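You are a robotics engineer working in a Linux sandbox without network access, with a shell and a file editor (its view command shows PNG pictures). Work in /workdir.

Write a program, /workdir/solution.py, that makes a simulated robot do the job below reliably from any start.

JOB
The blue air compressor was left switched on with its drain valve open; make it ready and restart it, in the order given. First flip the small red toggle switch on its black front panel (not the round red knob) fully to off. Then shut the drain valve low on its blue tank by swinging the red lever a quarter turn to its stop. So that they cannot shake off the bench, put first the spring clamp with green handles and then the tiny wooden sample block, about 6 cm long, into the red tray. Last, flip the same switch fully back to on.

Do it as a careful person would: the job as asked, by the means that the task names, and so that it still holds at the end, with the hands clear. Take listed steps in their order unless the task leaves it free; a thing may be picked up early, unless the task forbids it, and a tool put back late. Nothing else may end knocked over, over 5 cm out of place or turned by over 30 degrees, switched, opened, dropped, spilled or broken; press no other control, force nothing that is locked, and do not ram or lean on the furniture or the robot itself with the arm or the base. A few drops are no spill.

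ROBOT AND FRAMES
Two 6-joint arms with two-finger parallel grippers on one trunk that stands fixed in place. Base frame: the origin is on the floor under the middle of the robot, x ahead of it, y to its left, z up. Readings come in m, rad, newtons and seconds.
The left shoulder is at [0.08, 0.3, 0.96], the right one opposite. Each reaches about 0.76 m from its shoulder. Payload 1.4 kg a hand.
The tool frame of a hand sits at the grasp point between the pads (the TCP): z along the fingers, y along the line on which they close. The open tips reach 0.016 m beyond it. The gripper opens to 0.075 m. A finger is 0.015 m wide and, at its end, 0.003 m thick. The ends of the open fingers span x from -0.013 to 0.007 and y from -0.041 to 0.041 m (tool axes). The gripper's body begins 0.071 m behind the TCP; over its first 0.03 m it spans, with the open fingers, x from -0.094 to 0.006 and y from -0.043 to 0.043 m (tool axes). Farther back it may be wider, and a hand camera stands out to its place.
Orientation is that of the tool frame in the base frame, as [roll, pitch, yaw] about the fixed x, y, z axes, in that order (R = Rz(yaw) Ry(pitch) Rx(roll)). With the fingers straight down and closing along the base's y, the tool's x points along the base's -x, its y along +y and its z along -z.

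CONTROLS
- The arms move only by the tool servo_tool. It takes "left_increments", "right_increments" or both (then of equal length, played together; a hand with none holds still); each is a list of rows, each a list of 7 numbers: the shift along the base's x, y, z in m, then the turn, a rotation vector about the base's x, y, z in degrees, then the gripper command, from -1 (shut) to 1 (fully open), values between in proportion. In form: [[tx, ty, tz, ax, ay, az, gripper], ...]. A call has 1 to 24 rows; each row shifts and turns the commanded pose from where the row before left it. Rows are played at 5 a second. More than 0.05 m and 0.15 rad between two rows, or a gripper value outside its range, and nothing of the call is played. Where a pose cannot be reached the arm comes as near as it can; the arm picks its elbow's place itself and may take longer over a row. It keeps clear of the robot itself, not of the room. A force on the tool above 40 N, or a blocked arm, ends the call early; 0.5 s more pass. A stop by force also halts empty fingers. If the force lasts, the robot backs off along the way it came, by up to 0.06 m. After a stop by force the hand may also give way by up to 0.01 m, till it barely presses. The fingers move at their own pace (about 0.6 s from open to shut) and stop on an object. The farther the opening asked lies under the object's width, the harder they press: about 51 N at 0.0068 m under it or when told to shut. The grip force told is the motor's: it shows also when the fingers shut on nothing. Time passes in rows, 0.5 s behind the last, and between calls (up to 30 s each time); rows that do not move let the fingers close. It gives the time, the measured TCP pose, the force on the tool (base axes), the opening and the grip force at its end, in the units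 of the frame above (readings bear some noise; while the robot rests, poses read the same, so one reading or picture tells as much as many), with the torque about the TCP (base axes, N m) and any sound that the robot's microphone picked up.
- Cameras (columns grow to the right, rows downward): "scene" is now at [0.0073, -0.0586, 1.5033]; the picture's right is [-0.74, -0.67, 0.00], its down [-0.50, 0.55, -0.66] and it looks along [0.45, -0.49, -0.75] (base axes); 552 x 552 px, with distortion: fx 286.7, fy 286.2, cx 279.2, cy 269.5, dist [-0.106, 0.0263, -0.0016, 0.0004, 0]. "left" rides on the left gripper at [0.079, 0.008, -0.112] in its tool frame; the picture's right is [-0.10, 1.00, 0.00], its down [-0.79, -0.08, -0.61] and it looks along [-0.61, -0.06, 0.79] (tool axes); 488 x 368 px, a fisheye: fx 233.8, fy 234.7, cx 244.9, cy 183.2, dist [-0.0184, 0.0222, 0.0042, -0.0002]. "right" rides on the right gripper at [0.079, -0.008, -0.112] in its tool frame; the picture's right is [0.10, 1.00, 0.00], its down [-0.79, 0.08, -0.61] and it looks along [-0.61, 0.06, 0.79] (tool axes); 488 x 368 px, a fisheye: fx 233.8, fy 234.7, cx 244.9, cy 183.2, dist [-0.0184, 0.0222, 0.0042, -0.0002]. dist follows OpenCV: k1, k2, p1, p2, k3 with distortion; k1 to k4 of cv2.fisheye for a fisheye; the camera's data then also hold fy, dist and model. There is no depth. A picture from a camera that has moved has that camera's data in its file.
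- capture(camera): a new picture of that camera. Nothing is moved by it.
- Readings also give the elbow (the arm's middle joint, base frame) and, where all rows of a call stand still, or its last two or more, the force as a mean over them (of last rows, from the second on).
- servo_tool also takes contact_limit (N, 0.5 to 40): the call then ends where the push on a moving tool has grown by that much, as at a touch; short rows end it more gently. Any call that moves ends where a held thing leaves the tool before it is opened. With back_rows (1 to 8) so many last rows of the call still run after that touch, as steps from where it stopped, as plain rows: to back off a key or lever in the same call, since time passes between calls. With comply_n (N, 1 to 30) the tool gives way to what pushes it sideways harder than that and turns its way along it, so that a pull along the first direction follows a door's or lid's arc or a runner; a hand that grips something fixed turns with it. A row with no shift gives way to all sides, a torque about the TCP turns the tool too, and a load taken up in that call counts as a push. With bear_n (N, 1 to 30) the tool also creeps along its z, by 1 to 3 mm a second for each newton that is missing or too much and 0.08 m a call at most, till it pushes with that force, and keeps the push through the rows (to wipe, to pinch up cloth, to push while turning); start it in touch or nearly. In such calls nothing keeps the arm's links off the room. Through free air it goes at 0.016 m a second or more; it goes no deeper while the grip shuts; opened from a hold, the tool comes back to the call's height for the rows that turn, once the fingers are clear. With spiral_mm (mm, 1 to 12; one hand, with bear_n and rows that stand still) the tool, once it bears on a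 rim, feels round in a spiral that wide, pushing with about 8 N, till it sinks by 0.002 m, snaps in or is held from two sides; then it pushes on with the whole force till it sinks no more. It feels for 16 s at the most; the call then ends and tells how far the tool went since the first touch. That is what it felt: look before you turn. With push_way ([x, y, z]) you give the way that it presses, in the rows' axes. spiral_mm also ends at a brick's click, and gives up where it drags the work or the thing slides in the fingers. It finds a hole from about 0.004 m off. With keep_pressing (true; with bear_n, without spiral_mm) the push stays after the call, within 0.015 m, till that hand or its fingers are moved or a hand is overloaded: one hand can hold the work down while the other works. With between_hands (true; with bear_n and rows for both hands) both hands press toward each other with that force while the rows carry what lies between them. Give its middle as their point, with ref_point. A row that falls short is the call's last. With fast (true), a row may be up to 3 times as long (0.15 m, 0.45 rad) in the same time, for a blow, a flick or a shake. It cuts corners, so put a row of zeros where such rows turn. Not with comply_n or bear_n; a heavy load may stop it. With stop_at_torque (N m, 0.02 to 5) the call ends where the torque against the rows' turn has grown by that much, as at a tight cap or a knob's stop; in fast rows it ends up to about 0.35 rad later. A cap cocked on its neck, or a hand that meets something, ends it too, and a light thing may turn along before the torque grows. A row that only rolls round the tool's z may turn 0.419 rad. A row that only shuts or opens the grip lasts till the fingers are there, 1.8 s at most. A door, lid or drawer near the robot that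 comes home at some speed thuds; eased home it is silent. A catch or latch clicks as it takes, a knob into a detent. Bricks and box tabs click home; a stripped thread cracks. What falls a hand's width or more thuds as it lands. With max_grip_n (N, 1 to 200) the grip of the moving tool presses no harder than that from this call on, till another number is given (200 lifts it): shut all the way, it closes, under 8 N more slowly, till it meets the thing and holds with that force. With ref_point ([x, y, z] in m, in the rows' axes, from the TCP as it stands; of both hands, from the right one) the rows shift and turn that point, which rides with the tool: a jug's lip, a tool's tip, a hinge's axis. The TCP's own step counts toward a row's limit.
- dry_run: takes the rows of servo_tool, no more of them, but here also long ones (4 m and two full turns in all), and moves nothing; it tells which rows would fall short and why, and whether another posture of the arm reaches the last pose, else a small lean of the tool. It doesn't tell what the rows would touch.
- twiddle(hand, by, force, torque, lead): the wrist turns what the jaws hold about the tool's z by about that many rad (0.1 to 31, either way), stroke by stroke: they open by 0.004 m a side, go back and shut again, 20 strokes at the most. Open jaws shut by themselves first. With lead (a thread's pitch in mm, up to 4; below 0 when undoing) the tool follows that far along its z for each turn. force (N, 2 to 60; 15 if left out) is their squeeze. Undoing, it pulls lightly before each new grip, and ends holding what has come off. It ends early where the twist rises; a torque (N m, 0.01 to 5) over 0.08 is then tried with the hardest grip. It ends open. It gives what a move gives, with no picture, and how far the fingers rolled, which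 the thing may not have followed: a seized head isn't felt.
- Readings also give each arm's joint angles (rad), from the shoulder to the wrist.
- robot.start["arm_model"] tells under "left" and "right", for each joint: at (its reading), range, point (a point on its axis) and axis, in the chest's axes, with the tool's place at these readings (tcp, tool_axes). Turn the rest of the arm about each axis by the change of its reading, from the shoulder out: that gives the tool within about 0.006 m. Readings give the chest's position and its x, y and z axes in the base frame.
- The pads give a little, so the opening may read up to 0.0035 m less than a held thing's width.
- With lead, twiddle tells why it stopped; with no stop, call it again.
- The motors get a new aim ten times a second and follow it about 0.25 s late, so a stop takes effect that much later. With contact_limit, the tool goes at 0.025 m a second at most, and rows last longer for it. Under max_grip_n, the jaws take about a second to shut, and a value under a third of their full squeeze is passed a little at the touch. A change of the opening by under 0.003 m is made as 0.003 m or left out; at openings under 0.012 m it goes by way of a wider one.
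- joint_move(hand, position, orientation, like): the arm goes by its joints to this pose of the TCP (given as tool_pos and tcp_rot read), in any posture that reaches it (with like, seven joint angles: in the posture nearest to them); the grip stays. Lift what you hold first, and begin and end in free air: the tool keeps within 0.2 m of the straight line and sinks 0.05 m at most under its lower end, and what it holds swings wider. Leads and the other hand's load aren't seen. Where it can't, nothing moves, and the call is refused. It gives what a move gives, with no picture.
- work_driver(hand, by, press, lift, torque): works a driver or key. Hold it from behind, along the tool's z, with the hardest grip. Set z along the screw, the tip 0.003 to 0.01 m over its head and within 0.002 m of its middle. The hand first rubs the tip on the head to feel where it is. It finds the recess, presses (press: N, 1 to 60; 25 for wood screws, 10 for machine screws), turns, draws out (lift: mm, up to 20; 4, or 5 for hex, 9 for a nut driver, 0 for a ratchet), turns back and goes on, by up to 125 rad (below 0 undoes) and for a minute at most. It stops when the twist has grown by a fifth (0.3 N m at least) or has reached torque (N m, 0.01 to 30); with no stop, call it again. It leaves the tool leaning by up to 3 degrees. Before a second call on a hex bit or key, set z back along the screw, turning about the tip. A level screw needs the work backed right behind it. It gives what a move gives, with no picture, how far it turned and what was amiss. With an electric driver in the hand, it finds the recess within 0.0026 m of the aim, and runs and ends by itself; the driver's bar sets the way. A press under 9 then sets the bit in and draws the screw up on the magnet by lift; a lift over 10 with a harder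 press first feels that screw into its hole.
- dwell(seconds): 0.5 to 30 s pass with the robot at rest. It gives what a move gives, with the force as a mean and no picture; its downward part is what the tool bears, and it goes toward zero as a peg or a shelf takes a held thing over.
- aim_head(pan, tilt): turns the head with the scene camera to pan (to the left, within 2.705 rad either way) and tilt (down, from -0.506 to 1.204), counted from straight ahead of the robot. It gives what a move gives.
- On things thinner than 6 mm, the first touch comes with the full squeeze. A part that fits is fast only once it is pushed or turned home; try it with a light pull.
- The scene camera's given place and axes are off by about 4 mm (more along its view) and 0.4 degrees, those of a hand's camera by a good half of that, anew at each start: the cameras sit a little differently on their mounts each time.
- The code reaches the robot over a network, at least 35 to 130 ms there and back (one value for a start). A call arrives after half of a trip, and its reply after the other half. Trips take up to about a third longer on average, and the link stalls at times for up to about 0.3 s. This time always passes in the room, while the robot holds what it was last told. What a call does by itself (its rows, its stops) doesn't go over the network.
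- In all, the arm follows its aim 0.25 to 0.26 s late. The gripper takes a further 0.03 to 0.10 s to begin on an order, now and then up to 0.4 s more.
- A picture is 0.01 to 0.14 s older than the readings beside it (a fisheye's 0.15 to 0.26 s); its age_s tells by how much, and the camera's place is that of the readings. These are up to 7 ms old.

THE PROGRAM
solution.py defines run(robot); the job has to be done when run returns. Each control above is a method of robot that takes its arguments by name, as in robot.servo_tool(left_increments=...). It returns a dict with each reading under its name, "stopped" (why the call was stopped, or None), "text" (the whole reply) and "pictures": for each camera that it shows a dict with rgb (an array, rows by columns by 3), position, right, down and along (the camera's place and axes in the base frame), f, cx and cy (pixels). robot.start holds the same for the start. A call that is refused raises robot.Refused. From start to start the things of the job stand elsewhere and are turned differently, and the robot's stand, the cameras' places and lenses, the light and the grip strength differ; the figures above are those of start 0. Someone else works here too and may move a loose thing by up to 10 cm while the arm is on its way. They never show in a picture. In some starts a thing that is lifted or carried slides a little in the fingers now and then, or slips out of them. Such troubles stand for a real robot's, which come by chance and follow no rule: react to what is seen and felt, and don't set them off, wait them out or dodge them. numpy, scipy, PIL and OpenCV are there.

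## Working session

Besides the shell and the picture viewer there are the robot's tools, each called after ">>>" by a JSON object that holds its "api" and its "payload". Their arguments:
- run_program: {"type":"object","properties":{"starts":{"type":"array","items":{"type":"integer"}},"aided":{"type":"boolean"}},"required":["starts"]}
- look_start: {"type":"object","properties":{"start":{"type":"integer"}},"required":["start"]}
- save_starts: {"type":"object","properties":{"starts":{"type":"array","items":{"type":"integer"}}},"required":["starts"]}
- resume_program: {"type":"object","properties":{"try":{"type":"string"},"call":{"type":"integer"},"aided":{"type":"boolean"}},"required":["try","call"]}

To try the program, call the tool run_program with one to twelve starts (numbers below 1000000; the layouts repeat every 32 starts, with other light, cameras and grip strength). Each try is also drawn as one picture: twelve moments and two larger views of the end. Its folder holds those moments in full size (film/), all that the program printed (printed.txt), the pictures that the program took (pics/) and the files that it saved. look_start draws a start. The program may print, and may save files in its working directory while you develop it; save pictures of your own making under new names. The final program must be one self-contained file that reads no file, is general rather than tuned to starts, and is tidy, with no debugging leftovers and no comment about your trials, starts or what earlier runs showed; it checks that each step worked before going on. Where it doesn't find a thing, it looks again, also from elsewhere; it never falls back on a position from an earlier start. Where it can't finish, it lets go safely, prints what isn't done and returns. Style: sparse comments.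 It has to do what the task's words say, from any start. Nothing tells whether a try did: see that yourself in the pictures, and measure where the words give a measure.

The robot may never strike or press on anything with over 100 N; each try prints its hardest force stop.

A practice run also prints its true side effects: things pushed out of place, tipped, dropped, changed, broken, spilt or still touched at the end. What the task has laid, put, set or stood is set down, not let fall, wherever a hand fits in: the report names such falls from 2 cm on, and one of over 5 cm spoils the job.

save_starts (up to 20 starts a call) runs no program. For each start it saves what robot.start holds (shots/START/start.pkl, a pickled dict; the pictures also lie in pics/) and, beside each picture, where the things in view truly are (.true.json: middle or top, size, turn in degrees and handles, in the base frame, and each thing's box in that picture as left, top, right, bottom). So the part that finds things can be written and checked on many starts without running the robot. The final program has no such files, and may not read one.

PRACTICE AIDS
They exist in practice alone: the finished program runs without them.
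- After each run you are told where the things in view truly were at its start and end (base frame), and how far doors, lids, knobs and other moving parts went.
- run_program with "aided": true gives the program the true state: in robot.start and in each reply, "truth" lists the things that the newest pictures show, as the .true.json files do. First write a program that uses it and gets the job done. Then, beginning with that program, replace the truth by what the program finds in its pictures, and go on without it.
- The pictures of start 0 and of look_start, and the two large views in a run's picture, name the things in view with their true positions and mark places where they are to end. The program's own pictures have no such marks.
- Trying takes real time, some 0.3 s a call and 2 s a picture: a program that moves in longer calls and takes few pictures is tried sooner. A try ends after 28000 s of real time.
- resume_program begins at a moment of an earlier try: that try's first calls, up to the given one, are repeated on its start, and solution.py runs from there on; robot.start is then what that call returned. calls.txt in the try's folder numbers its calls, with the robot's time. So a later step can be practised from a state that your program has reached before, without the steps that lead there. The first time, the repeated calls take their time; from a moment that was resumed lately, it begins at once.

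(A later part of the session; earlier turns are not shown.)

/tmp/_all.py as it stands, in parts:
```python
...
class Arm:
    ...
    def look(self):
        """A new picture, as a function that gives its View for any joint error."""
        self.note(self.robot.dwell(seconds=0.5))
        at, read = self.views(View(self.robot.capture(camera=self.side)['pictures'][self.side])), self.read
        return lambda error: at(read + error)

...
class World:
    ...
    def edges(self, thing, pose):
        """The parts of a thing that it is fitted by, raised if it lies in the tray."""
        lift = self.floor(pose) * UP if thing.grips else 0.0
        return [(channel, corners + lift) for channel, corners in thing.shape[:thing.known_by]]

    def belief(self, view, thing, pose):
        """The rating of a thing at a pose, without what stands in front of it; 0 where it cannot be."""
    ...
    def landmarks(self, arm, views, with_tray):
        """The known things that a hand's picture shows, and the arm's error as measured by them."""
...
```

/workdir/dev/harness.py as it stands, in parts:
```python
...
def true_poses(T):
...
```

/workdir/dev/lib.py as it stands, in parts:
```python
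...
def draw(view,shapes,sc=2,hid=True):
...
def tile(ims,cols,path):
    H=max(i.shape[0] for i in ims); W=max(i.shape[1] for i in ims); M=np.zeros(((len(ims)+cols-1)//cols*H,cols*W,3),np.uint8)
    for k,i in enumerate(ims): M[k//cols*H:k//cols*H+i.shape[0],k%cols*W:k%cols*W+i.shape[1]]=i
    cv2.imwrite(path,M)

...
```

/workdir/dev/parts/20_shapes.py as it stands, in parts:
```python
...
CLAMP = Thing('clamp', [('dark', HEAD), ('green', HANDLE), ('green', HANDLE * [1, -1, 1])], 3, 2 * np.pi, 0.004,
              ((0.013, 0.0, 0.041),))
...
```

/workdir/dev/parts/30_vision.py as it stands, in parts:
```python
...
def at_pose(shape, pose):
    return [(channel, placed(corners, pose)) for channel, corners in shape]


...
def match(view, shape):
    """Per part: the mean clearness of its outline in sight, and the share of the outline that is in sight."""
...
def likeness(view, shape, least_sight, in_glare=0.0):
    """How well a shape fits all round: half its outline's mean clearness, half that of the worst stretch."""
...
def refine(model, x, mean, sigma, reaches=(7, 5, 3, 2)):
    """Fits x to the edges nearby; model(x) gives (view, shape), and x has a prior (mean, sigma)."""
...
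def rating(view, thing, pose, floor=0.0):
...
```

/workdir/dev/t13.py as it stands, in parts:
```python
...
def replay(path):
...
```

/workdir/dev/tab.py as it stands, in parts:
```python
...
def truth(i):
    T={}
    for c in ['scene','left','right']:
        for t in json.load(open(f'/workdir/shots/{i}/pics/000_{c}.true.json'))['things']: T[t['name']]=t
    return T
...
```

```bash
cd /workdir && cat dev/parts/40_room.py dev/parts/50_arm.py dev/parts/70_controls.py
```

```text
# Clearance: a hand is a cloud of points, a thing on the bench a few boxes (x, y, z ranges in its own frame).

PADDLE_BOX = ((-0.025, 0.0), (-0.097, -0.083), (0.164, 0.192))
LEVER_BOX = ((-0.012, 0.03), (-0.105, -0.05), (0.04, 0.096))
BOXES = {
    'compressor': [((0.0, 0.15), (-0.125, 0.125), (0.16, 0.37)), ((-0.012, 0.0), (-0.082, 0.082), (0.22, 0.262)),
                   ((-0.022, 0.0), (-0.02, 0.02), (0.158, 0.198)), ((-0.03, 0.0), (0.08, 0.12), (0.15, 0.2)),
                   ((0.019, 0.14), (-0.172, 0.172), (0.0, 0.16)), ((0.006, 0.15), (-0.132, -0.104), (0.0, 0.028)),
                   PADDLE_BOX, LEVER_BOX],
    'tray': [((-0.124, 0.124), sorted((s * 0.081, s * 0.089)), (0.0, TRAY_TOP)) for s in (-1, 1)] +
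            [(sorted((s * 0.115, s * 0.124)), (-0.089, 0.089), (0.0, TRAY_TOP)) for s in (-1, 1)],
    'timber': [((-0.08, 0.08), (-0.019, 0.019), (0.0, 0.089))],
    'clamp': [((-0.02, 0.062), (-0.024, 0.024), (0.0, 0.02)), ((-0.055, -0.02), (-0.034, 0.034), (0.0, 0.02)),
              ((-0.087, -0.055), (-0.044, 0.044), (0.0, 0.02))],
    'block': [((-0.03, 0.03), (-0.015, 0.015), (0.0, 0.019))]}
# Unknown things are taken to be low where the work is done, and tall to either side of it.
CLUTTER = 0.06
BOXES['compressor'] += [((-0.6, 0.2), sorted((s * 0.43, s * 1.2)), (0.0, 0.16)) for s in (-1, 1)]
LINK_RADIUS = 0.05
HOVER = 0.1


def lattice(corners, step=0.025):
    """Points over the faces of the box around these corners."""
    low, high = corners.min(0), corners.max(0)
    points = box(*(np.linspace(a, b, int((b - a) / step) + 2) for a, b in zip(low, high)))
    return points[(np.isclose(points, low) | np.isclose(points, high)).any(1)]


def hand_points(opening):
    """The points of the fingers, and those of the rest of the hand."""
    finger, _, *rest = hand_parts(opening)
    stations = finger.reshape(4, 4, 3)
    rings = np.vstack([np.linspace(a, b, 4, endpoint=False) for a, b in zip(stations[:2], stations[1:])])
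    finger = np.vstack([rings.reshape(-1, 3), (rings[:, 1] + rings[:, 3]) / 2])
    return np.vstack([finger, finger * [1, -1, 1]]), np.vstack([lattice(part) for part in rest])


def box_distances(points, name, pose, without=()):
    """For each box of a thing: its ranges, and how far the points lie outside it."""
    x, y, z = np.moveaxis(((points - [*pose[:2], BENCH]) @ rot(2, pose[2])).astype(np.float32), -1, 0)
    for ranges in BOXES[name]:
        if ranges not in without:
            dx, dy, dz = (np.maximum(low - v, v - high) for v, (low, high) in zip((x, y, z), ranges))
            outside = np.sqrt(np.maximum(dx, 0) ** 2 + np.maximum(dy, 0) ** 2 + np.maximum(dz, 0) ** 2)
            yield ranges, outside + np.minimum(np.maximum(np.maximum(dx, dy), dz), 0)


def distance(points, poses, without=()):
    """From each point to the nearest box of the things at these poses."""
    nearest = np.full(points.shape[:-1], 1.0, np.float32)
    for name, pose in poses.items():
        if name not in without:
            for _, outside in box_distances(points, name, pose, without):
                nearest = np.minimum(nearest, outside)
    return nearest


def carried(points, p, R):
    return p[..., None, :] + points @ np.swapaxes(R, -1, -2)


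def short(value, wanted):
    """By what share a value falls short of what is wanted, squared."""
    return np.maximum(1 - value / wanted, 0) ** 2


class Trouble(Exception):
    """A step cannot be done."""


class Arm:
    """One arm. `read` holds its joint readings; `error`, which the hand camera measures, makes them true."""

    FRICTION = np.array([4, 14, 8, 6, 5, 3]) * 1e-3
    STIFFNESS = np.array([80, 80, 80, 10, 10, 10])
    DOUBT = np.array([12, 15, 20, 45, 35, 35]) * 1e-3

    def __init__(self, robot, side):
        self.robot, self.side, self.sign = robot, side, 1 if side == 'left' else -1
        self.chain = Chain(robot.start['arm_model'][side], np.array(robot.start['chest position']))
        self.error, self.grip = np.zeros(6), 1.0
        self.load, self.origin = [], None  # the parts of a held thing in the tool frame, and where it was taken
        self.note(robot.start)
        self.aim, self.adrift = self.read.copy(), False
        self.drag = np.array([-self.FRICTION, self.FRICTION])  # how far each joint trails its aim, either way
        view, (p, R) = View(robot.start['pictures'][side]), self.pose()
        self.camera = view.moved(R.T @ (view.p - p), R.T @ view.R)

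    def note(self, reply):
        R = Rotation.from_euler('xyz', reply[self.side + '_tcp_rot']).as_matrix()
        self.read = self.chain.ik(np.array(reply[self.side + '_tool_pos']), R)[0]
        self.width, self.reply = reply[self.side + '_width'], reply
        self.force = np.array(reply[self.side + '_ft_force'])  # dev

    @property
    def q(self):
        return self.read + self.error

    def pose(self):
        return self.chain.fk(self.q)

    def solve(self, p, R):
        """Joint angles for poses, and the angle that is left to the nearest joint limit."""
        q, beyond = self.chain.ik(p, R)
        spare = np.minimum(q - self.error - self.chain.low - [0, 0, 0.25, 0, 0, 0], self.chain.high - q + self.error)
        return q, np.where(beyond > 0, -1.0, spare.min(-1))

    def raised(self, q, height):
        """The shoulder alone lifts the hand: nearly straight up, and within reach from any posture."""
        radius = np.linalg.norm((self.chain.fk(q)[0] - self.chain.base)[..., :2], axis=-1) - self.chain.links[0]
        return q - (height / radius)[..., None] * np.eye(6)[1]

    def gaps(self, q, opening, poses, without=()):
        """Distance of fingers and of the rest to the things' boxes, and the height of the rest over the bench."""
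        p, R = self.chain.fk(q)
        fingers, rest = hand_points(opening)
        fingers, rest = carried(np.vstack([fingers, *self.load]), p, R), carried(rest, p, R)
        joints = self.chain.joints(q)
        links = np.stack([joints[..., 1, :] * (1 - t) + joints[..., 2, :] * t for t in (0.0, 0.4, 0.7, 1.0)] +
                         [joints[..., 3, :] + 0.01 * UP], -2)
        return (distance(fingers, poses, without).min(-1),
                np.minimum(distance(rest, poses, without).min(-1), distance(links, poses, without).min(-1) - LINK_RADIUS),
                np.minimum(rest[..., 2].min(-1), links[..., 2].min(-1) - LINK_RADIUS) - BENCH)

    def between(self, knots, step):
        """Joint angles along a path, the TCP going about `step` from one to the next."""
        out = [knots[0]]
        for a, b in zip(knots[:-1], knots[1:]):
            p, R = self.chain.fk(np.linspace(a, b, 9))
            turns = Rotation.from_matrix(R[1:] @ np.swapaxes(R[:-1], 1, 2)).magnitude()
            length = 8 * max(np.linalg.norm(np.diff(p, axis=0), axis=1).max(), 0.3 * turns.max())
            out += list(np.linspace(a, b, int(length / step) + 2)[1:])
        return np.array(out)

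    def play(self, aims, step=0.035, **options):
        """Leads the motors' aim through these readings. False if the robot stopped on the way."""
        aims = np.clip(aims, self.chain.low + [0.01, 0.01, 0.15, 0.01, 0.01, 0.01], self.chain.high - 0.01)
        p, R = self.chain.fk(self.between([self.aim, *aims], step))
        turns = Rotation.from_matrix(R[1:] @ np.swapaxes(R[:-1], 1, 2)).as_rotvec(degrees=True)
        rows = np.c_[np.diff(p, axis=0), turns, np.full(len(turns), self.grip)]
        for part in np.array_split(rows, (len(rows) + 23) // 24):
            reply = self.robot.servo_tool(**{self.side + '_increments': part.tolist()}, **options)
            self.note(reply)
            if reply['stopped']:
                self.aim, self.adrift = self.read.copy(), True
                trace('STOPPED', reply['stopped'])  # dev
                return False
        self.aim = aims[-1]
        return True

    def go(self, *path, step=0.035, within=None):
        """Moves through true joint angles, each aimed ahead by what friction holds it back. False if it is blocked."""
        path = np.array(path) - self.error
        goal = self.chain.fk(path[-1])
        for attempt in range(5 if within else 1):
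            start, lead, aims = self.read, self.aim - self.read, []
            for a, b in zip([start, *path], path):
                lead = np.select([b - a > 0.002, b - a < -0.002],
                                 [np.maximum(lead, self.drag[1]), np.minimum(lead, self.drag[0])], lead)
                aims += [a + lead, b + lead]
            if not self.play(aims, step):
                return False
            lag, moved = self.aim - self.read, self.read - start
            p, R = self.chain.fk(self.read)
            miss = np.linalg.norm(p - goal[0]), Rotation.from_matrix(R @ goal[1].T).magnitude()
            trace('  go', self.side[0], attempt, np.round((p - goal[0]) * 1000, 1), '%.1f deg' % (miss[1] / DEG), 'moved', np.round(moved * 1000), 'lag', np.round(lag * 1000), level=2)  # dev
            if (np.abs(lag) > 0.045 + self.FRICTION).any():
                trace('BLOCKED')  # dev
                self.play([self.read])
                return False
            if len(path) == 1 and np.abs(moved).max() < 0.4:
                self.drag += 0.5 * (lag - self.drag) * (np.outer([-1, 1], moved) > 0.003)
            if within and miss[0] < within and miss[1] < 12 * within:
                break
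            path = path[-1:]
        return True

    def press(self, force):
        """Pushes with the fingertips by setting each joint's aim off as far as its stiffness asks."""
        p, R = self.chain.fk(self.read + np.vstack([np.zeros(6), 1e-5 * np.eye(6)]))
        tips = p + R @ TIP
        self.play([self.read + (tips[1:] - tips[0]) / 1e-5 @ force / self.STIFFNESS], step=0.02)

    def recover(self):
        """After a stop the motors' aim is not known; a move by the joints, in free air, sets it anew."""
        if self.adrift:
            keys = {'position': '_tool_pos', 'orientation': '_tcp_rot', 'like': '_joint angles'}
            try:
                reply = self.robot.joint_move(hand=self.side, **{k: self.reply[self.side + v] for k, v in keys.items()})
            except self.robot.Refused:
                return
            self.aim, self.adrift = self.read.copy(), False
            self.note(reply)

    def draw_back(self, way):
        p, R = self.pose()
        self.go(self.solve(p - way * R[:, 2], R)[0], step=0.02)

    def set_grip(self, width):
        self.grip = float(np.clip(2 * width / 0.075 - 1, -1, 1))

    def open_to(self, width, **options):
        self.set_grip(width)
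        self.play([self.aim], **options)

    def travel(self, goal, poses, within=None):
        """Goes to `goal` over the things on the bench, raising both ends of the way as much as is needed."""
        self.recover()
        start, routes = self.q, []
        for up, down in itertools.product((0.0, 0.05, 0.12, 0.22), repeat=2):
            a, b = self.raised(start, up), self.raised(goal, down)
            for fold in (0.0, 0.5):
                middle = (a + b) / 2 + fold * np.array([0, -1.0, 0.8, 0, 0, 0])
                knots = [start] + [a] * (up > 0) + [middle] * (fold > 0) + [b] * (down > 0) + [goal]
                if (np.array(knots[1:-1]).reshape(-1, 6) > self.chain.high - 0.03).any():
                    continue
                q = self.between(knots, 0.02)
                fingers, rest, height = self.gaps(q, self.width, poses)
                p, R = self.chain.fk(q)
                tips = carried(np.vstack([TIP, *self.load]), p, R)[..., 2].min(-1) - BENCH
                away = np.minimum(*(np.linalg.norm((p - end)[:, :2], axis=1) for end in p[[0, -1]]))
                gap = np.minimum(np.minimum(fingers, rest), np.where(away > 0.03, np.minimum(tips, height) - CLUTTER, 1))
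                routes.append((short(gap, 0.045).sum() + 0.004 * len(q), gap.min() - min(gap[0], gap[-1], 0.02), knots))
        _, margin, knots = min(routes, key=lambda route: route[0] + 100 * (route[1] < -0.008))
        trace(' travel', self.side, len(knots), 'cost %.2f margin %.3f' % (_, margin), level=2)  # dev
        if margin < -0.008:
            raise Trouble('no free way for the %s arm' % self.side)
        if not self.go(*knots[1:], within=within):
            raise Trouble('the %s arm was stopped on its way' % self.side)

    def views(self, view):
        """A picture of the hand camera as a function that gives its View for any joint angles."""
        view = view.moved(self.camera.p, self.camera.R).without(hand_parts(self.width)[:3] + self.load, 4)

        def at(q):
            p, R = self.chain.fk(q)
            return view.moved(p + R @ view.p, R @ view.R)
        return at

    def look(self):
        """A new picture, as a function that gives its View for any joint error."""
        self.note(self.robot.dwell(seconds=0.5))
        at, read = self.views(View(self.robot.capture(camera=self.side)['pictures'][self.side])), self.read
        return lambda error: at(read + error)

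    def vantage(self, q, shape, poses):
        """Joint angles that hover near `q` and bring as much of a shape into sight as can be."""
        (p, R), at = self.chain.fk(q), self.views(self.camera)
        shift, height = np.array(list(itertools.product((-0.03, 0.0, 0.03, 0.06, 0.09), (HOVER, HOVER + 0.03)))).T
        q, spare = self.solve(p + np.outer(shift, R[:, 0] * [1, 1, 0]) / np.hypot(*R[:2, 0]), R)
        q = self.raised(q, height)
        fingers, rest, height_of_rest = self.gaps(q, 0.075, poses)
        sight = [np.mean([match(view.moved(view.p + [*off, 0], view.R), shape)[1] for off in grid(0.02, 0.02)[::2]])
                 for view in map(at, q)]
        cost = 2 * height + np.abs(shift) / 2 + 2 * short(np.minimum(fingers, rest), 0.035) + (spare < 0.04) * 10
        return q[(cost + short(height_of_rest, CLUTTER) - sight).argmin()]

    def hidden_in(self, view):
        joints = self.chain.joints(self.q)
        cube = box(*[(-0.048, 0.048)] * 3) @ rot(2, self.q[0]).T
        links = np.vstack([np.linspace(a, b, 6) for a, b in zip(joints[:-1], joints[1:])])[:, None] + cube
        parts = [*links, *(carried(part, *self.pose()) for part in hand_parts(self.width))]
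        return view.without([part for part in parts if ((part - view.p) @ view.R[:, 2]).min() > 0.05], 4)


# The arms are too soft to push switch or lever over, but they twist well: each is pinched and turned about its axis.

class Control(NamedTuple):
    name: str
    part: int
    ends: tuple
    slack: float  # how near to an end it must be seen
    snaps: bool
    pivot: np.ndarray
    axis: tuple
    points: tuple  # where the handle points at angle 0
    radius: float  # where it is pinched
    size: tuple  # its length and width between the pads
    pad: float  # how far beyond the TCP the pads take it
    lead: float  # how far the jaws may be turned ahead of it
    box: tuple
    pitches: range
    rolls: range


SWITCH = Control('switch', 0, (-SWITCH_THROW, SWITCH_THROW), 12 * DEG, True, SWITCH_PIVOT, (0, 1, 0), (-1, 0, 0),
                 0.016, (0.02, 0.007), 0.008, 27 * DEG, PADDLE_BOX, range(-20, 21, 2), range(-95, -84, 5))
VALVE = Control('valve', 1, (0.0, np.pi / 2), 4 * DEG, False, VALVE_PIVOT, (-1, 0, 0), (0, -1, 0),
                0.019, (0.048, 0.0124), 0.002, 82 * DEG, LEVER_BOX, range(8, 33, 4), range(-112, -69, 6))
STAND_OFF = 0.055


def plan_stroke(world, control, goal, most_lead):
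    """The arm, the opening, the turning axis and the poses (p, R) of the best stroke toward `goal`."""
    pose, angle = world.poses['compressor'], np.clip(world.angles[control.part], *control.ends)
    frame, pivot = rot(2, pose[2]), placed(control.pivot, pose)
    along = frame @ Rotation.from_rotvec(angle * np.array(control.axis)).apply(control.points)
    axis = frame @ control.axis * (1 if goal > np.mean(control.ends) else -1)
    yaw, pitch, roll, swivel = np.array(list(itertools.product(
        range(-35, 26, 5), control.pitches, control.rolls, (0, 1)))).T
    R = frame @ tool_rot(yaw * DEG, pitch * DEG, roll * DEG)
    lead = wrap(np.arctan2(-R[..., 1] @ along, R[..., 1] @ np.cross(axis, along)) - 0.7, np.pi) + 0.7
    askew = np.abs(R[..., 1] @ axis)
    keep = (lead > 0) & (lead < most_lead) & (askew < 0.37)
    dislike = 3 * askew ** 2 + (yaw * DEG) ** 2 + 0.2 * swivel
    R, lead, swivel, dislike = (values[keep, None] for values in (R, lead, swivel, dislike))
    opening = min(0.072, np.dot(control.size, [np.sin(lead.max()), np.cos(lead.max())]) + 0.022)
    turns = np.arange(0, abs(goal - angle) + 0.27, 0.1)
    if control.snaps:  # the squeeze draws the paddle in line with the jaws, and it goes the last bit by itself
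        dislike = dislike + 10 * np.maximum(abs(goal - angle) - 0.15 - turns - lead, 0) + turns
    else:
        dislike = dislike + 3 * (turns[-1] - turns)
    swing = Rotation.from_rotvec(turns[:, None] * axis).as_matrix()
    # The handle can swivel between the pads, which lets the fingers keep their heading.
    heading = apply(np.swapaxes(swing @ R, -1, -2), R[..., 2])
    R = swing @ R @ rot(1, swivel * np.arctan2(heading[..., 0], heading[..., 2]))
    p = pivot + control.radius * swing @ along - R @ [-0.002, 0, control.pad]
    best = (np.inf,)
    for arm in world.arms:
        q, spare = arm.solve(p, R)
        back, spare_back = arm.solve(p - STAND_OFF * R[..., 2], R)
        fine = np.cumprod((spare > 0.03) & (spare_back > 0.03), 1) > 0
        fingers, rest, height = np.minimum(*(arm.gaps(j[fine], opening, world.poses, [control.box]) for j in (q, back)))
        cost = np.full(fine.shape, np.inf)
        cost[fine] = np.where((fingers > 0) & (rest > 0.004) & (height > 0.012), 0, np.inf)
        cost[fine] += 3 * short(rest, 0.025) + 2 * short(height, 0.04) + short(fingers, 0.005) + short(spare[fine], 0.2)
        cost = np.maximum.accumulate(cost, 1) + dislike
        cost[:, :2] = np.inf
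        k, last = np.unravel_index(cost.argmin(), cost.shape)
        if cost[k, last] < best[0]:
            best = cost[k, last], arm, opening, axis, p[k, :last + 1], R[k, :last + 1]
            note = 'stroke %s %s from %.0f: cost %.2f ypr %s sw %d lead %.0f turn %.0f open %.3f gaps %s' % (control.name, arm.side, angle / DEG, cost[k, last], np.round(Rotation.from_matrix(frame.T @ R[k, 0] @ LEVEL.T).as_euler('ZYX', degrees=True)), swivel[k, 0], lead[k, 0] / DEG, turns[last] / DEG, opening, np.round(np.min(arm.gaps(q[k, :last + 1], opening, world.poses, [control.box]), 1) * 1000))  # dev
    if best[0] == np.inf:
        raise Trouble('the %s is out of reach' % control.name)
    trace(note)  # dev
    return best[1:]


def twist(arm, stroke, axis, limit):
    """Takes a pinched handle through the stroke's joint angles. True if it would not follow."""
    start = arm.read - stroke[0]
    for before, q in zip(stroke, stroke[1:]):
        moved = arm.play([start + q + np.clip(q - before, -1.3 * arm.FRICTION, 1.3 * arm.FRICTION)], step=0.02)
        behind = Rotation.from_matrix(arm.chain.fk(arm.aim)[1] @ arm.chain.fk(arm.read)[1].T).as_rotvec() @ axis
        trace('  twist %.3f' % behind, 'width', arm.width, 'lag', np.round((arm.aim - arm.read) * 1000), arm.force)  # dev
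        if behind > limit or not moved:
            return True
    return False


def set_control(world, control, goal):
    """Turns a control to one of its ends, stroke by stroke, until the hand camera shows it there."""
    twist_limit, most_lead = 0.125, control.lead
    for _ in range(9):
        angle, planned = world.angles[control.part], world.poses['compressor']
        arm, opening, axis, places, axes = plan_stroke(world, control, goal, most_lead)

        def joints(back=0.0):
            p, R = shifted(places, axes, planned, world.poses['compressor'])
            return arm.solve(p - back * R[..., 2], R)[0]

        def inspect():
            for back in (0.0, 0.03, -0.02):
                if back:
                    arm.go(joints(STAND_OFF + back)[0])
                if world.look_at_panel(arm)[control.part]:
                    return world.angles[control.part]
            raise Trouble('the %s cannot be made out' % control.name)

        world.employ(arm)
        arm.set_grip(opening)
        arm.travel(joints(STAND_OFF)[0], world.poses)
        if abs(inspect() - angle) > 0.3:
            if abs(world.angles[control.part] - goal) < control.slack:
                return
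            continue
        arm.go(joints(0.028)[0], within=0.002)
        world.look_at_panel(arm)
        arm.go(joints(0.028)[0], within=0.002)
        if not arm.go(joints()[0], step=0.012, within=0.002):
            arm.draw_back(0.03)
            continue
        arm.open_to(0.0, max_grip_n=200)
        trace('pinched', arm.width, 'force', arm.force)  # dev
        first = arm.pose()[1]
        stalled = arm.width > 0.003 and twist(arm, joints(), axis, twist_limit)
        turned = Rotation.from_matrix(arm.pose()[1] @ first.T).as_rotvec() @ axis
        arm.play([arm.read])
        arm.open_to(min(arm.width + 0.018, opening))
        if control.snaps:
            arm.draw_back(0.006)
            arm.press(3.5 * np.sign(goal) * UP)
            trace('pressed', np.round((arm.aim - arm.read) * 1000), arm.force)  # dev
            arm.play([arm.read])
        arm.draw_back(0.045)
        arm.recover()
        arm.go(joints(STAND_OFF)[0])
        world.angles[control.part] = goal if control.snaps else max(angle - turned, goal)
        if abs(inspect() - goal) < control.slack:
            return
        twist_limit = min(twist_limit + 0.03 * stalled, 0.2)
        most_lead = max(most_lead - 0.15 * control.snaps, 0.15)
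    raise Trouble('the %s did not get to its stop' % control.name)
```

```bash
cd /workdir && cat dev/harness.py dev/build.py dev/tr.sh dev/t27.py dev/t13.py dev/lib.py
```

```text
import pickle, time
np.set_printoptions(precision=3, suppress=True, linewidth=170)
VERBOSE = 1
STATE = {'truth': {}, 't': 0.0, 'n': 0, 'pic': 0, 'log': []}


def trace(*a, level=1):
    line = '[%3d %5.1f] ' % (STATE['n'], STATE['t']) + ' '.join(str(x) for x in a)
    with open('trace.txt', 'a') as f:
        f.write(line + '\n')
    if level <= VERBOSE - 1:
        print(line)


def true_poses(T):
    o = {}
    if 'tank drain valve' in T:
        v = T['tank drain valve']; yaw = np.arctan2(-v['axis'][1], -v['axis'][0]); o['compressor'] = np.r_[np.array(v['pivot'][:2]) + rot(2, yaw)[:2, :2] @ [0.005, 0.06], yaw]
    for k, n in (('tray', 'reject tray'), ('block', 'oak sample'), ('timber', 'newel block')):
        if n in T: o[k] = np.r_[T[n]['centre'][:2], T[n]['yaw'] * DEG]
    if 'spring clamp' in T:
        t = T['spring clamp']; y = t['yaw'] * DEG; o['clamp'] = np.r_[np.array(t['centre'][:2]) - rot(2, y)[:2, :2] @ [-0.0129, 0.0218], y]
    return o


def versus(name, pose):
    T = true_poses(STATE['truth'])
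    if name not in T or pose is None: return np.round(pose, 3) if pose is not None else ''
    d = pose - T[name]
    return 'off %.0f %.0f %.0f' % (d[0] * 1000, d[1] * 1000, wrap(d[2], 2 * np.pi if name == 'clamp' else np.pi) / DEG)


def now(name):
    return STATE['truth'].get(name, {}).get('now')


def snap(view, shapes, tag):
    im = view.rgb[:, :, ::-1].copy()
    im[view.hidden > 0] = (im[view.hidden > 0] * 0.8 + [30, 0, 30]).astype(np.uint8)
    for sh in shapes:
        o = Outline(view, sh, 3); uv, n = o.drawn(sh, view.project)
        for p in uv[::2]:
            if np.abs(p).max() < 2000: cv2.circle(im, tuple((p * 16).astype(int)), 10, (0, 255, 255), -1, cv2.LINE_AA, 4)
    cv2.imwrite('fit_%03d_%s.jpg' % (STATE['n'], tag), im, [cv2.IMWRITE_JPEG_QUALITY, 92])


class Spy:
    def __init__(self, robot):
        self._r, self.start, self.Refused = robot, robot.start, robot.Refused
        self._see(robot.start)

    def _see(self, r):
        for t in r.get('truth') or []: STATE['truth'][t['name']] = t
        STATE['t'] = r.get('t', STATE['t'])

    def __getattr__(self, name):
        f = getattr(self._r, name)
        def call(**kw):
            if STATE['n'] > 420: raise SystemExit('dev call limit')
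            r = f(**kw); STATE['n'] += 1; self._see(r)
            extra = {k: v for k, v in r.items() if not (k.startswith(('left', 'right', 'chest', 'head')) or k in ('t', 'text', 'truth', 'pictures', 'stopped', 'stops so far'))}
            if extra or r.get('stopped'): trace('   !', name, extra, r.get('stopped'), level=2)
            if name == 'capture': STATE['pic'] = r
            if name == 'dwell': STATE['dwell'] = r
            STATE['log'].append((name, {k: v for k, v in kw.items()}, {k: v for k, v in r.items() if k != 'pictures'}))
            return r
        return call


def spied(run):
    def go(robot):
        try:
            run(Spy(robot))
        finally:
            pickle.dump(STATE['log'], open('log.pkl', 'wb'))
    return go


_look_down = World.look_down


def _recorded(self, arm, forms, near, *a):
    state = dict(poses=dict(self.poses), side=arm.side, error=arm.error.copy(), load=list(arm.load), name=forms[0].name, near=near.copy(), camera=(arm.camera.p, arm.camera.R))
    out = _look_down(self, arm, forms, near, *a)
    state.update(pic={'pictures': STATE['pic']['pictures']}, dwell={k: v for k, v in STATE['dwell'].items() if k != 'pictures'}, true=true_poses(STATE['truth']))
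    pickle.dump(state, open('look_%03d.pkl' % STATE['n'], 'wb'))
    return out


World.look_down = _recorded
import sys,glob,re
src=''.join(open(f).read() for f in sorted(glob.glob('/workdir/dev/parts/*.py')))
if sys.argv[1:]==['final']:
    src=''.join(l for l in src.splitlines(True) if not l.rstrip().endswith('# dev'))
else:
    src+=open('/workdir/dev/harness.py').read()
    for f in sys.argv[1:]: src+='\n\n'+open(f).read()
    src+='\n\nrun = spied(run)\n'
open('/workdir/solution.py','w').write(src); compile(src,'solution.py','exec'); print(len(src.splitlines()),'lines')
#!/bin/bash
# tr.sh run [from to]: short trace
f=$(ls -d /workdir/runs/$1* | head -1)/trace.txt
if [ -n "$2" ]; then awk -F'[][ ]+' -v a=$2 -v b=$3 '$2>=a && $2<=b' $f | grep -v capture | cut -c1-175
else grep -v ' go \|capture\|travel\|twist' $f | sed 's/ \[ *-\?[0-9]*\.\( \+-\?[0-9]*\.\)\{5\}\] dp/ dp/' | cut -c1-150; fi
from t13 import *
lib.VERB=0
Q=pickle.load(open('/tmp/trueq.pkl','rb'))
for f in sorted(sum((glob.glob('/workdir/runs/%s*/look_*.pkl'%r) for r in sys.argv[1].split(',')),[]))[int(sys.argv[2])::int(sys.argv[3])]:
    if '013_start7' in f and int(f[-7:-4])>220: continue
    w,a,s=replay(f); n=s['name']; w.edge=-0.42; t0=time.time()
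    msg=[]; lib.trace=lambda *x,**k: msg.append(x)
    ok=w.look_down(a,[TRAY] if n=='tray' else w.looks_of(n),s['near']); line=f[15:].replace('look_','').replace('.pkl','')+' '+n[:2]+' '
    d=np.hypot(*(s['true'][n]-s['near'])[:2])*1000
    if ok:
        line+='%s %s %s'%(msg[-1][3],msg[-1][4],msg[-1][-1])
        if f[14:] in Q:
            rel=(a.pose()[0]-np.r_[w.poses[n][:2],0])-(a.chain.fk(Q[f[14:]])[0]-np.r_[s['true'][n][:2],0]); line+=' rel %s'%np.round(rel*1000).astype(int)
    else: line+=str(msg[-1][2:])+' true is %.0f away'%d
    print(line,'%.0fs'%(time.time()-t0),flush=True)
from lib import *
import lib
def replay(path):
    s=pickle.load(open(path,'rb')); n=int(path.split('start')[1].split('/')[0])
    class R: pass
    r=R(); r.start=start(n%32 if n>71 else n); r.dwell=lambda **k:s['dwell']; r.capture=lambda **k:s['pic']
    w=World(r); w.poses=dict(s['poses']); w.forms={k:v for k,v in dict(tray=TRAY,timber=TIMBER,clamp=CLAMP,block=FORMS['block'][0]).items() if k in w.poses}
    a=w.arms[s['side']=='right']; a.error=s['error']; a.load=s['load']
    if 'camera' in s: a.camera=a.camera.moved(*s['camera'])
    lib.TRUE.clear(); lib.TRUE.update(s['true'])
    return w,a,s
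if __name__=='__main__':
  for f in ('142','145'):
    w,a,s=replay(f'/workdir/runs/012_start9/look_{f}.pkl')
    views=a.look(); th=FORMS['block'][0]
    guess=np.r_[a.error,s['near']]
    model=lambda x:(views(x[:6]),at_pose(th.shape,x[6:]))
    x=refine(model,guess,guess,np.r_[a.DOUBT/2,.05,.05,.5],(10,7,5,3,2))
    v,sh=model(x); print(x, rating(v,th,x[6:]), match(v,sh))
    o=Outline(v,sh[:1],3); uv,n=o.drawn(sh[:1],v.project)
    print(np.round(o.contrast(v.maps,v.hidden,uv[:,None],n,2.0)[0][:,0],1))
    c=uv.mean(0).astype(int); im=draw(v,[sh],5,False)[(c[1]-45)*5:(c[1]+45)*5,(c[0]-65)*5:(c[0]+65)*5] if c[1]>45 else draw(v,[sh],5,False)[:450,(c[0]-65)*5:(c[0]+65)*5]
    cv2.imwrite(f'/tmp/b{f}.png',im)
    print(v.rgb[c[1],c[0]-60:c[0]+60:6].T)
import glob,sys,os,pickle,json,time
_src=''.join(open(f).read() for f in sorted(glob.glob('/workdir/dev/parts/*.py')))
open('/tmp/_all.py','w').write(_src)
exec(compile(_src,'/tmp/_all.py','exec'))
np.set_printoptions(precision=3,suppress=True,linewidth=170)
sys.path.insert(0,'/workdir/dev')
from tab import truth
def start(i): return pickle.load(open(f'/workdir/shots/{i}/start.pkl','rb'))
def loadpic(path):
    pic=json.load(open(path+'.json')); pic['rgb']=cv2.imread(path+'.png')[:,:,::-1].copy(); return pic
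def trace(*a,level=1):
    if level<=VERB: print(*a)
VERB=1
def true_poses(T):
    if isinstance(T,list): T={t['name']:t for t in T}
    o={}
    if 'tank drain valve' in T:
        v=T['tank drain valve']; yaw=np.arctan2(-v['axis'][1],-v['axis'][0]); o['compressor']=np.r_[np.array(v['pivot'][:2])+rot(2,yaw)[:2,:2]@[0.005,0.06],yaw]
    for k,n in (('tray','reject tray'),('block','oak sample'),('timber','newel block')):
        if n in T: o[k]=np.r_[T[n]['centre'][:2],T[n]['yaw']*DEG]
    if 'spring clamp' in T:
        t=T['spring clamp']; y=t['yaw']*DEG; o['clamp']=np.r_[np.array(t['centre'][:2])-rot(2,y)[:2,:2]@[-0.0129,0.0218],y]
    return o
def draw(view,shapes,sc=2,hid=True):
    im=view.rgb[:,:,::-1].copy()
    if hid: im[view.hidden>0]=(im[view.hidden>0]*0.7+[50,0,50]).astype(np.uint8)
    im=cv2.resize(im,None,fx=sc,fy=sc,interpolation=cv2.INTER_CUBIC)
    for sh in shapes:
        o=Outline(view,sh,3); uv,n=o.drawn(sh,view.project)
        for p in uv:
            if np.abs(p).max()<2000: cv2.circle(im,tuple(((p+.5)*sc*16-8).astype(int)),10,(0,255,255),-1,cv2.LINE_AA,4)
    return im
def tile(ims,cols,path):
    H=max(i.shape[0] for i in ims); W=max(i.shape[1] for i in ims); M=np.zeros(((len(ims)+cols-1)//cols*H,cols*W,3),np.uint8)
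    for k,i in enumerate(ims): M[k//cols*H:k//cols*H+i.shape[0],k%cols*W:k%cols*W+i.shape[1]]=i
    cv2.imwrite(path,M)

TRUE={}
def versus(name,pose):
    if name not in TRUE or pose is None: return ''
    d=pose-TRUE[name]; return 'off %.0f %.0f %.0f'%(d[0]*1000,d[1]*1000,wrap(d[2],2*np.pi if name=='clamp' else np.pi)/DEG)
def snap(*a): pass
def now(n): return None
```

```bash
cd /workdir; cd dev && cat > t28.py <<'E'
from t13 import *
ims=[]
for f in ('143','200'):
    w,a,s=replay(f'/workdir/runs/013_start7/look_{f}.pkl'); w.edge=-0.42
    views=a.look(); marks,error=w.landmarks(a,views,True); print('marks',len(marks),error*1000,a.error*1000)
    th=CLAMP; near=s['near']; edges,guess=w.edges(th,near),np.r_[error,near]
    x=refine(lambda x:(views(x[:6]),at_pose(edges,x[6:])+marks),guess,guess,np.r_[a.DOUBT,0.006,.006,.06],(10,7,5,3,2))
    v=views(x[:6]); print(x, match(v,at_pose(th.shape,x[6:])), w.belief(v,th,x[6:]), likeness(v,at_pose(th.shape,x[6:]),0.1), rating(v,th,x[6:]))
    ims.append(draw(v,[at_pose(th.shape,x[6:])+marks],2))
tile(ims,2,'/tmp/a.png')
E
python t28.py
```

```text
marks 6 [ -7.56   42.935 -21.74  -15.599  29.12  -11.249] [ -3.882  26.185 -18.361  15.008  19.867  12.644]
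[-0.011  0.043 -0.033 -0.003  0.018 -0.002  0.456  0.513  0.966] (array([0.56, 1.  , 1.  ]), array([1.   , 0.589, 0.654])) 0.0 0.761991881175872 0.761991881175872
marks 6 [-14.532  42.83  -32.958   7.533   6.792  -0.735] [ -7.774  23.752 -20.992  33.719  11.809   7.164]
[-0.013  0.048 -0.031 -0.002  0.012 -0.001  0.462  0.518  0.97 ] (array([0.547, 0.971, 1.   ]), array([1.   , 0.559, 0.692])) 0.0 0.7457695018362117 0.7457695018362117
```

View /tmp/a.png

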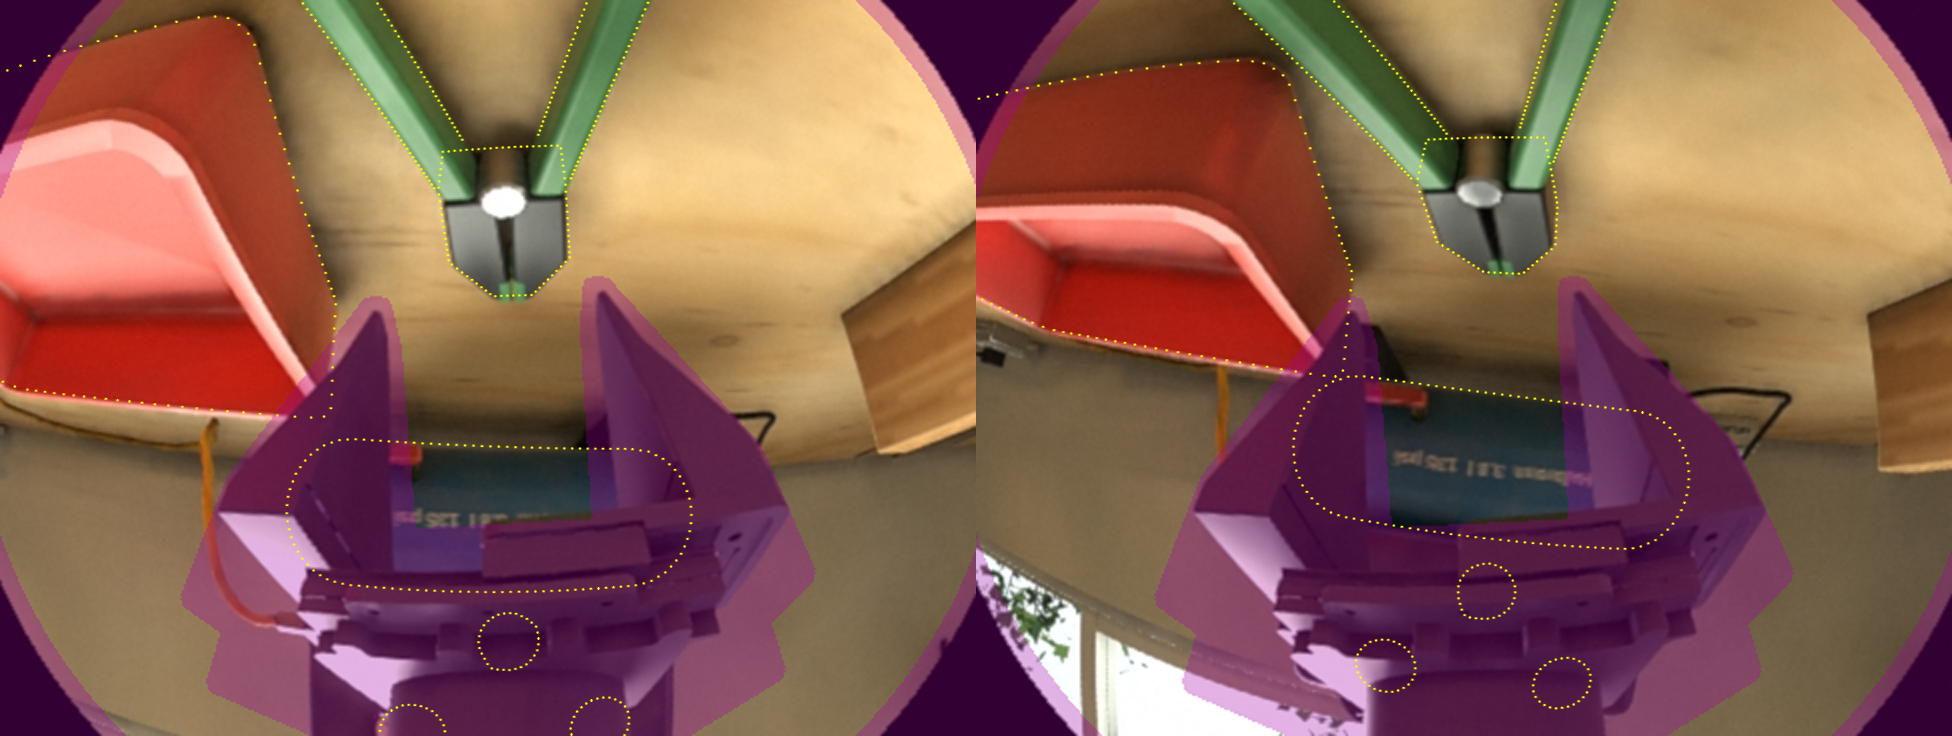

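```bash
cd /workdir/dev && cat > t28.py <<'E'
from t13 import *
for f in ('143','200'):
    w,a,s=replay(f'/workdir/runs/013_start7/look_{f}.pkl'); w.edge=-0.42
    print(w.poses, s['true'])
    x,y,yaw=w.poses['compressor']; print((s['near'][:2]-[x,y])@[np.cos(yaw),np.sin(yaw)])
import numpy as np
A=[]
for i in range(32):
    T=true_poses(truth(i)); x,y,yaw=T['compressor']
    A.append([(T[n][:2]-[x,y])@[np.cos(yaw),np.sin(yaw)] for n in ('clamp','block')])
print(np.min(A,0),np.max(A,0))
E
python t28.py
```

```text
{'compressor': array([0.583, 0.68 , 0.764]), 'tray': array([0.611, 0.399, 2.346]), 'block': array([0.426, 0.491, 0.725]), 'clamp': array([0.456, 0.519, 0.951])} {'compressor': array([0.583, 0.682, 0.785]), 'tray': array([0.603, 0.398, 2.356]), 'block': array([0.468, 0.252, 2.461]), 'timber': array([0.269, 0.693, 0.611]), 'clamp': array([0.449, 0.518, 0.96 ])}
-0.20269099542737523
{'compressor': array([0.583, 0.68 , 0.764]), 'tray': array([0.618, 0.416, 2.267]), 'block': array([0.426, 0.491, 0.725]), 'clamp': array([0.459, 0.521, 0.963])} {'compressor': array([0.583, 0.682, 0.785]), 'tray': array([0.611, 0.414, 2.269]), 'block': array([0.468, 0.252, 2.461]), 'timber': array([0.269, 0.693, 0.611]), 'clamp': array([0.457, 0.522, 0.977])}
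-0.19904842369232287Traceback (most recent call last):
  File "/workdir/dev/t28.py", line 10, in <module>
    A.append([(T[n][:2]-[x,y])@[np.cos(yaw),np.sin(yaw)] for n in ('clamp','block')])
               ~^^^
KeyError: 'block'
```

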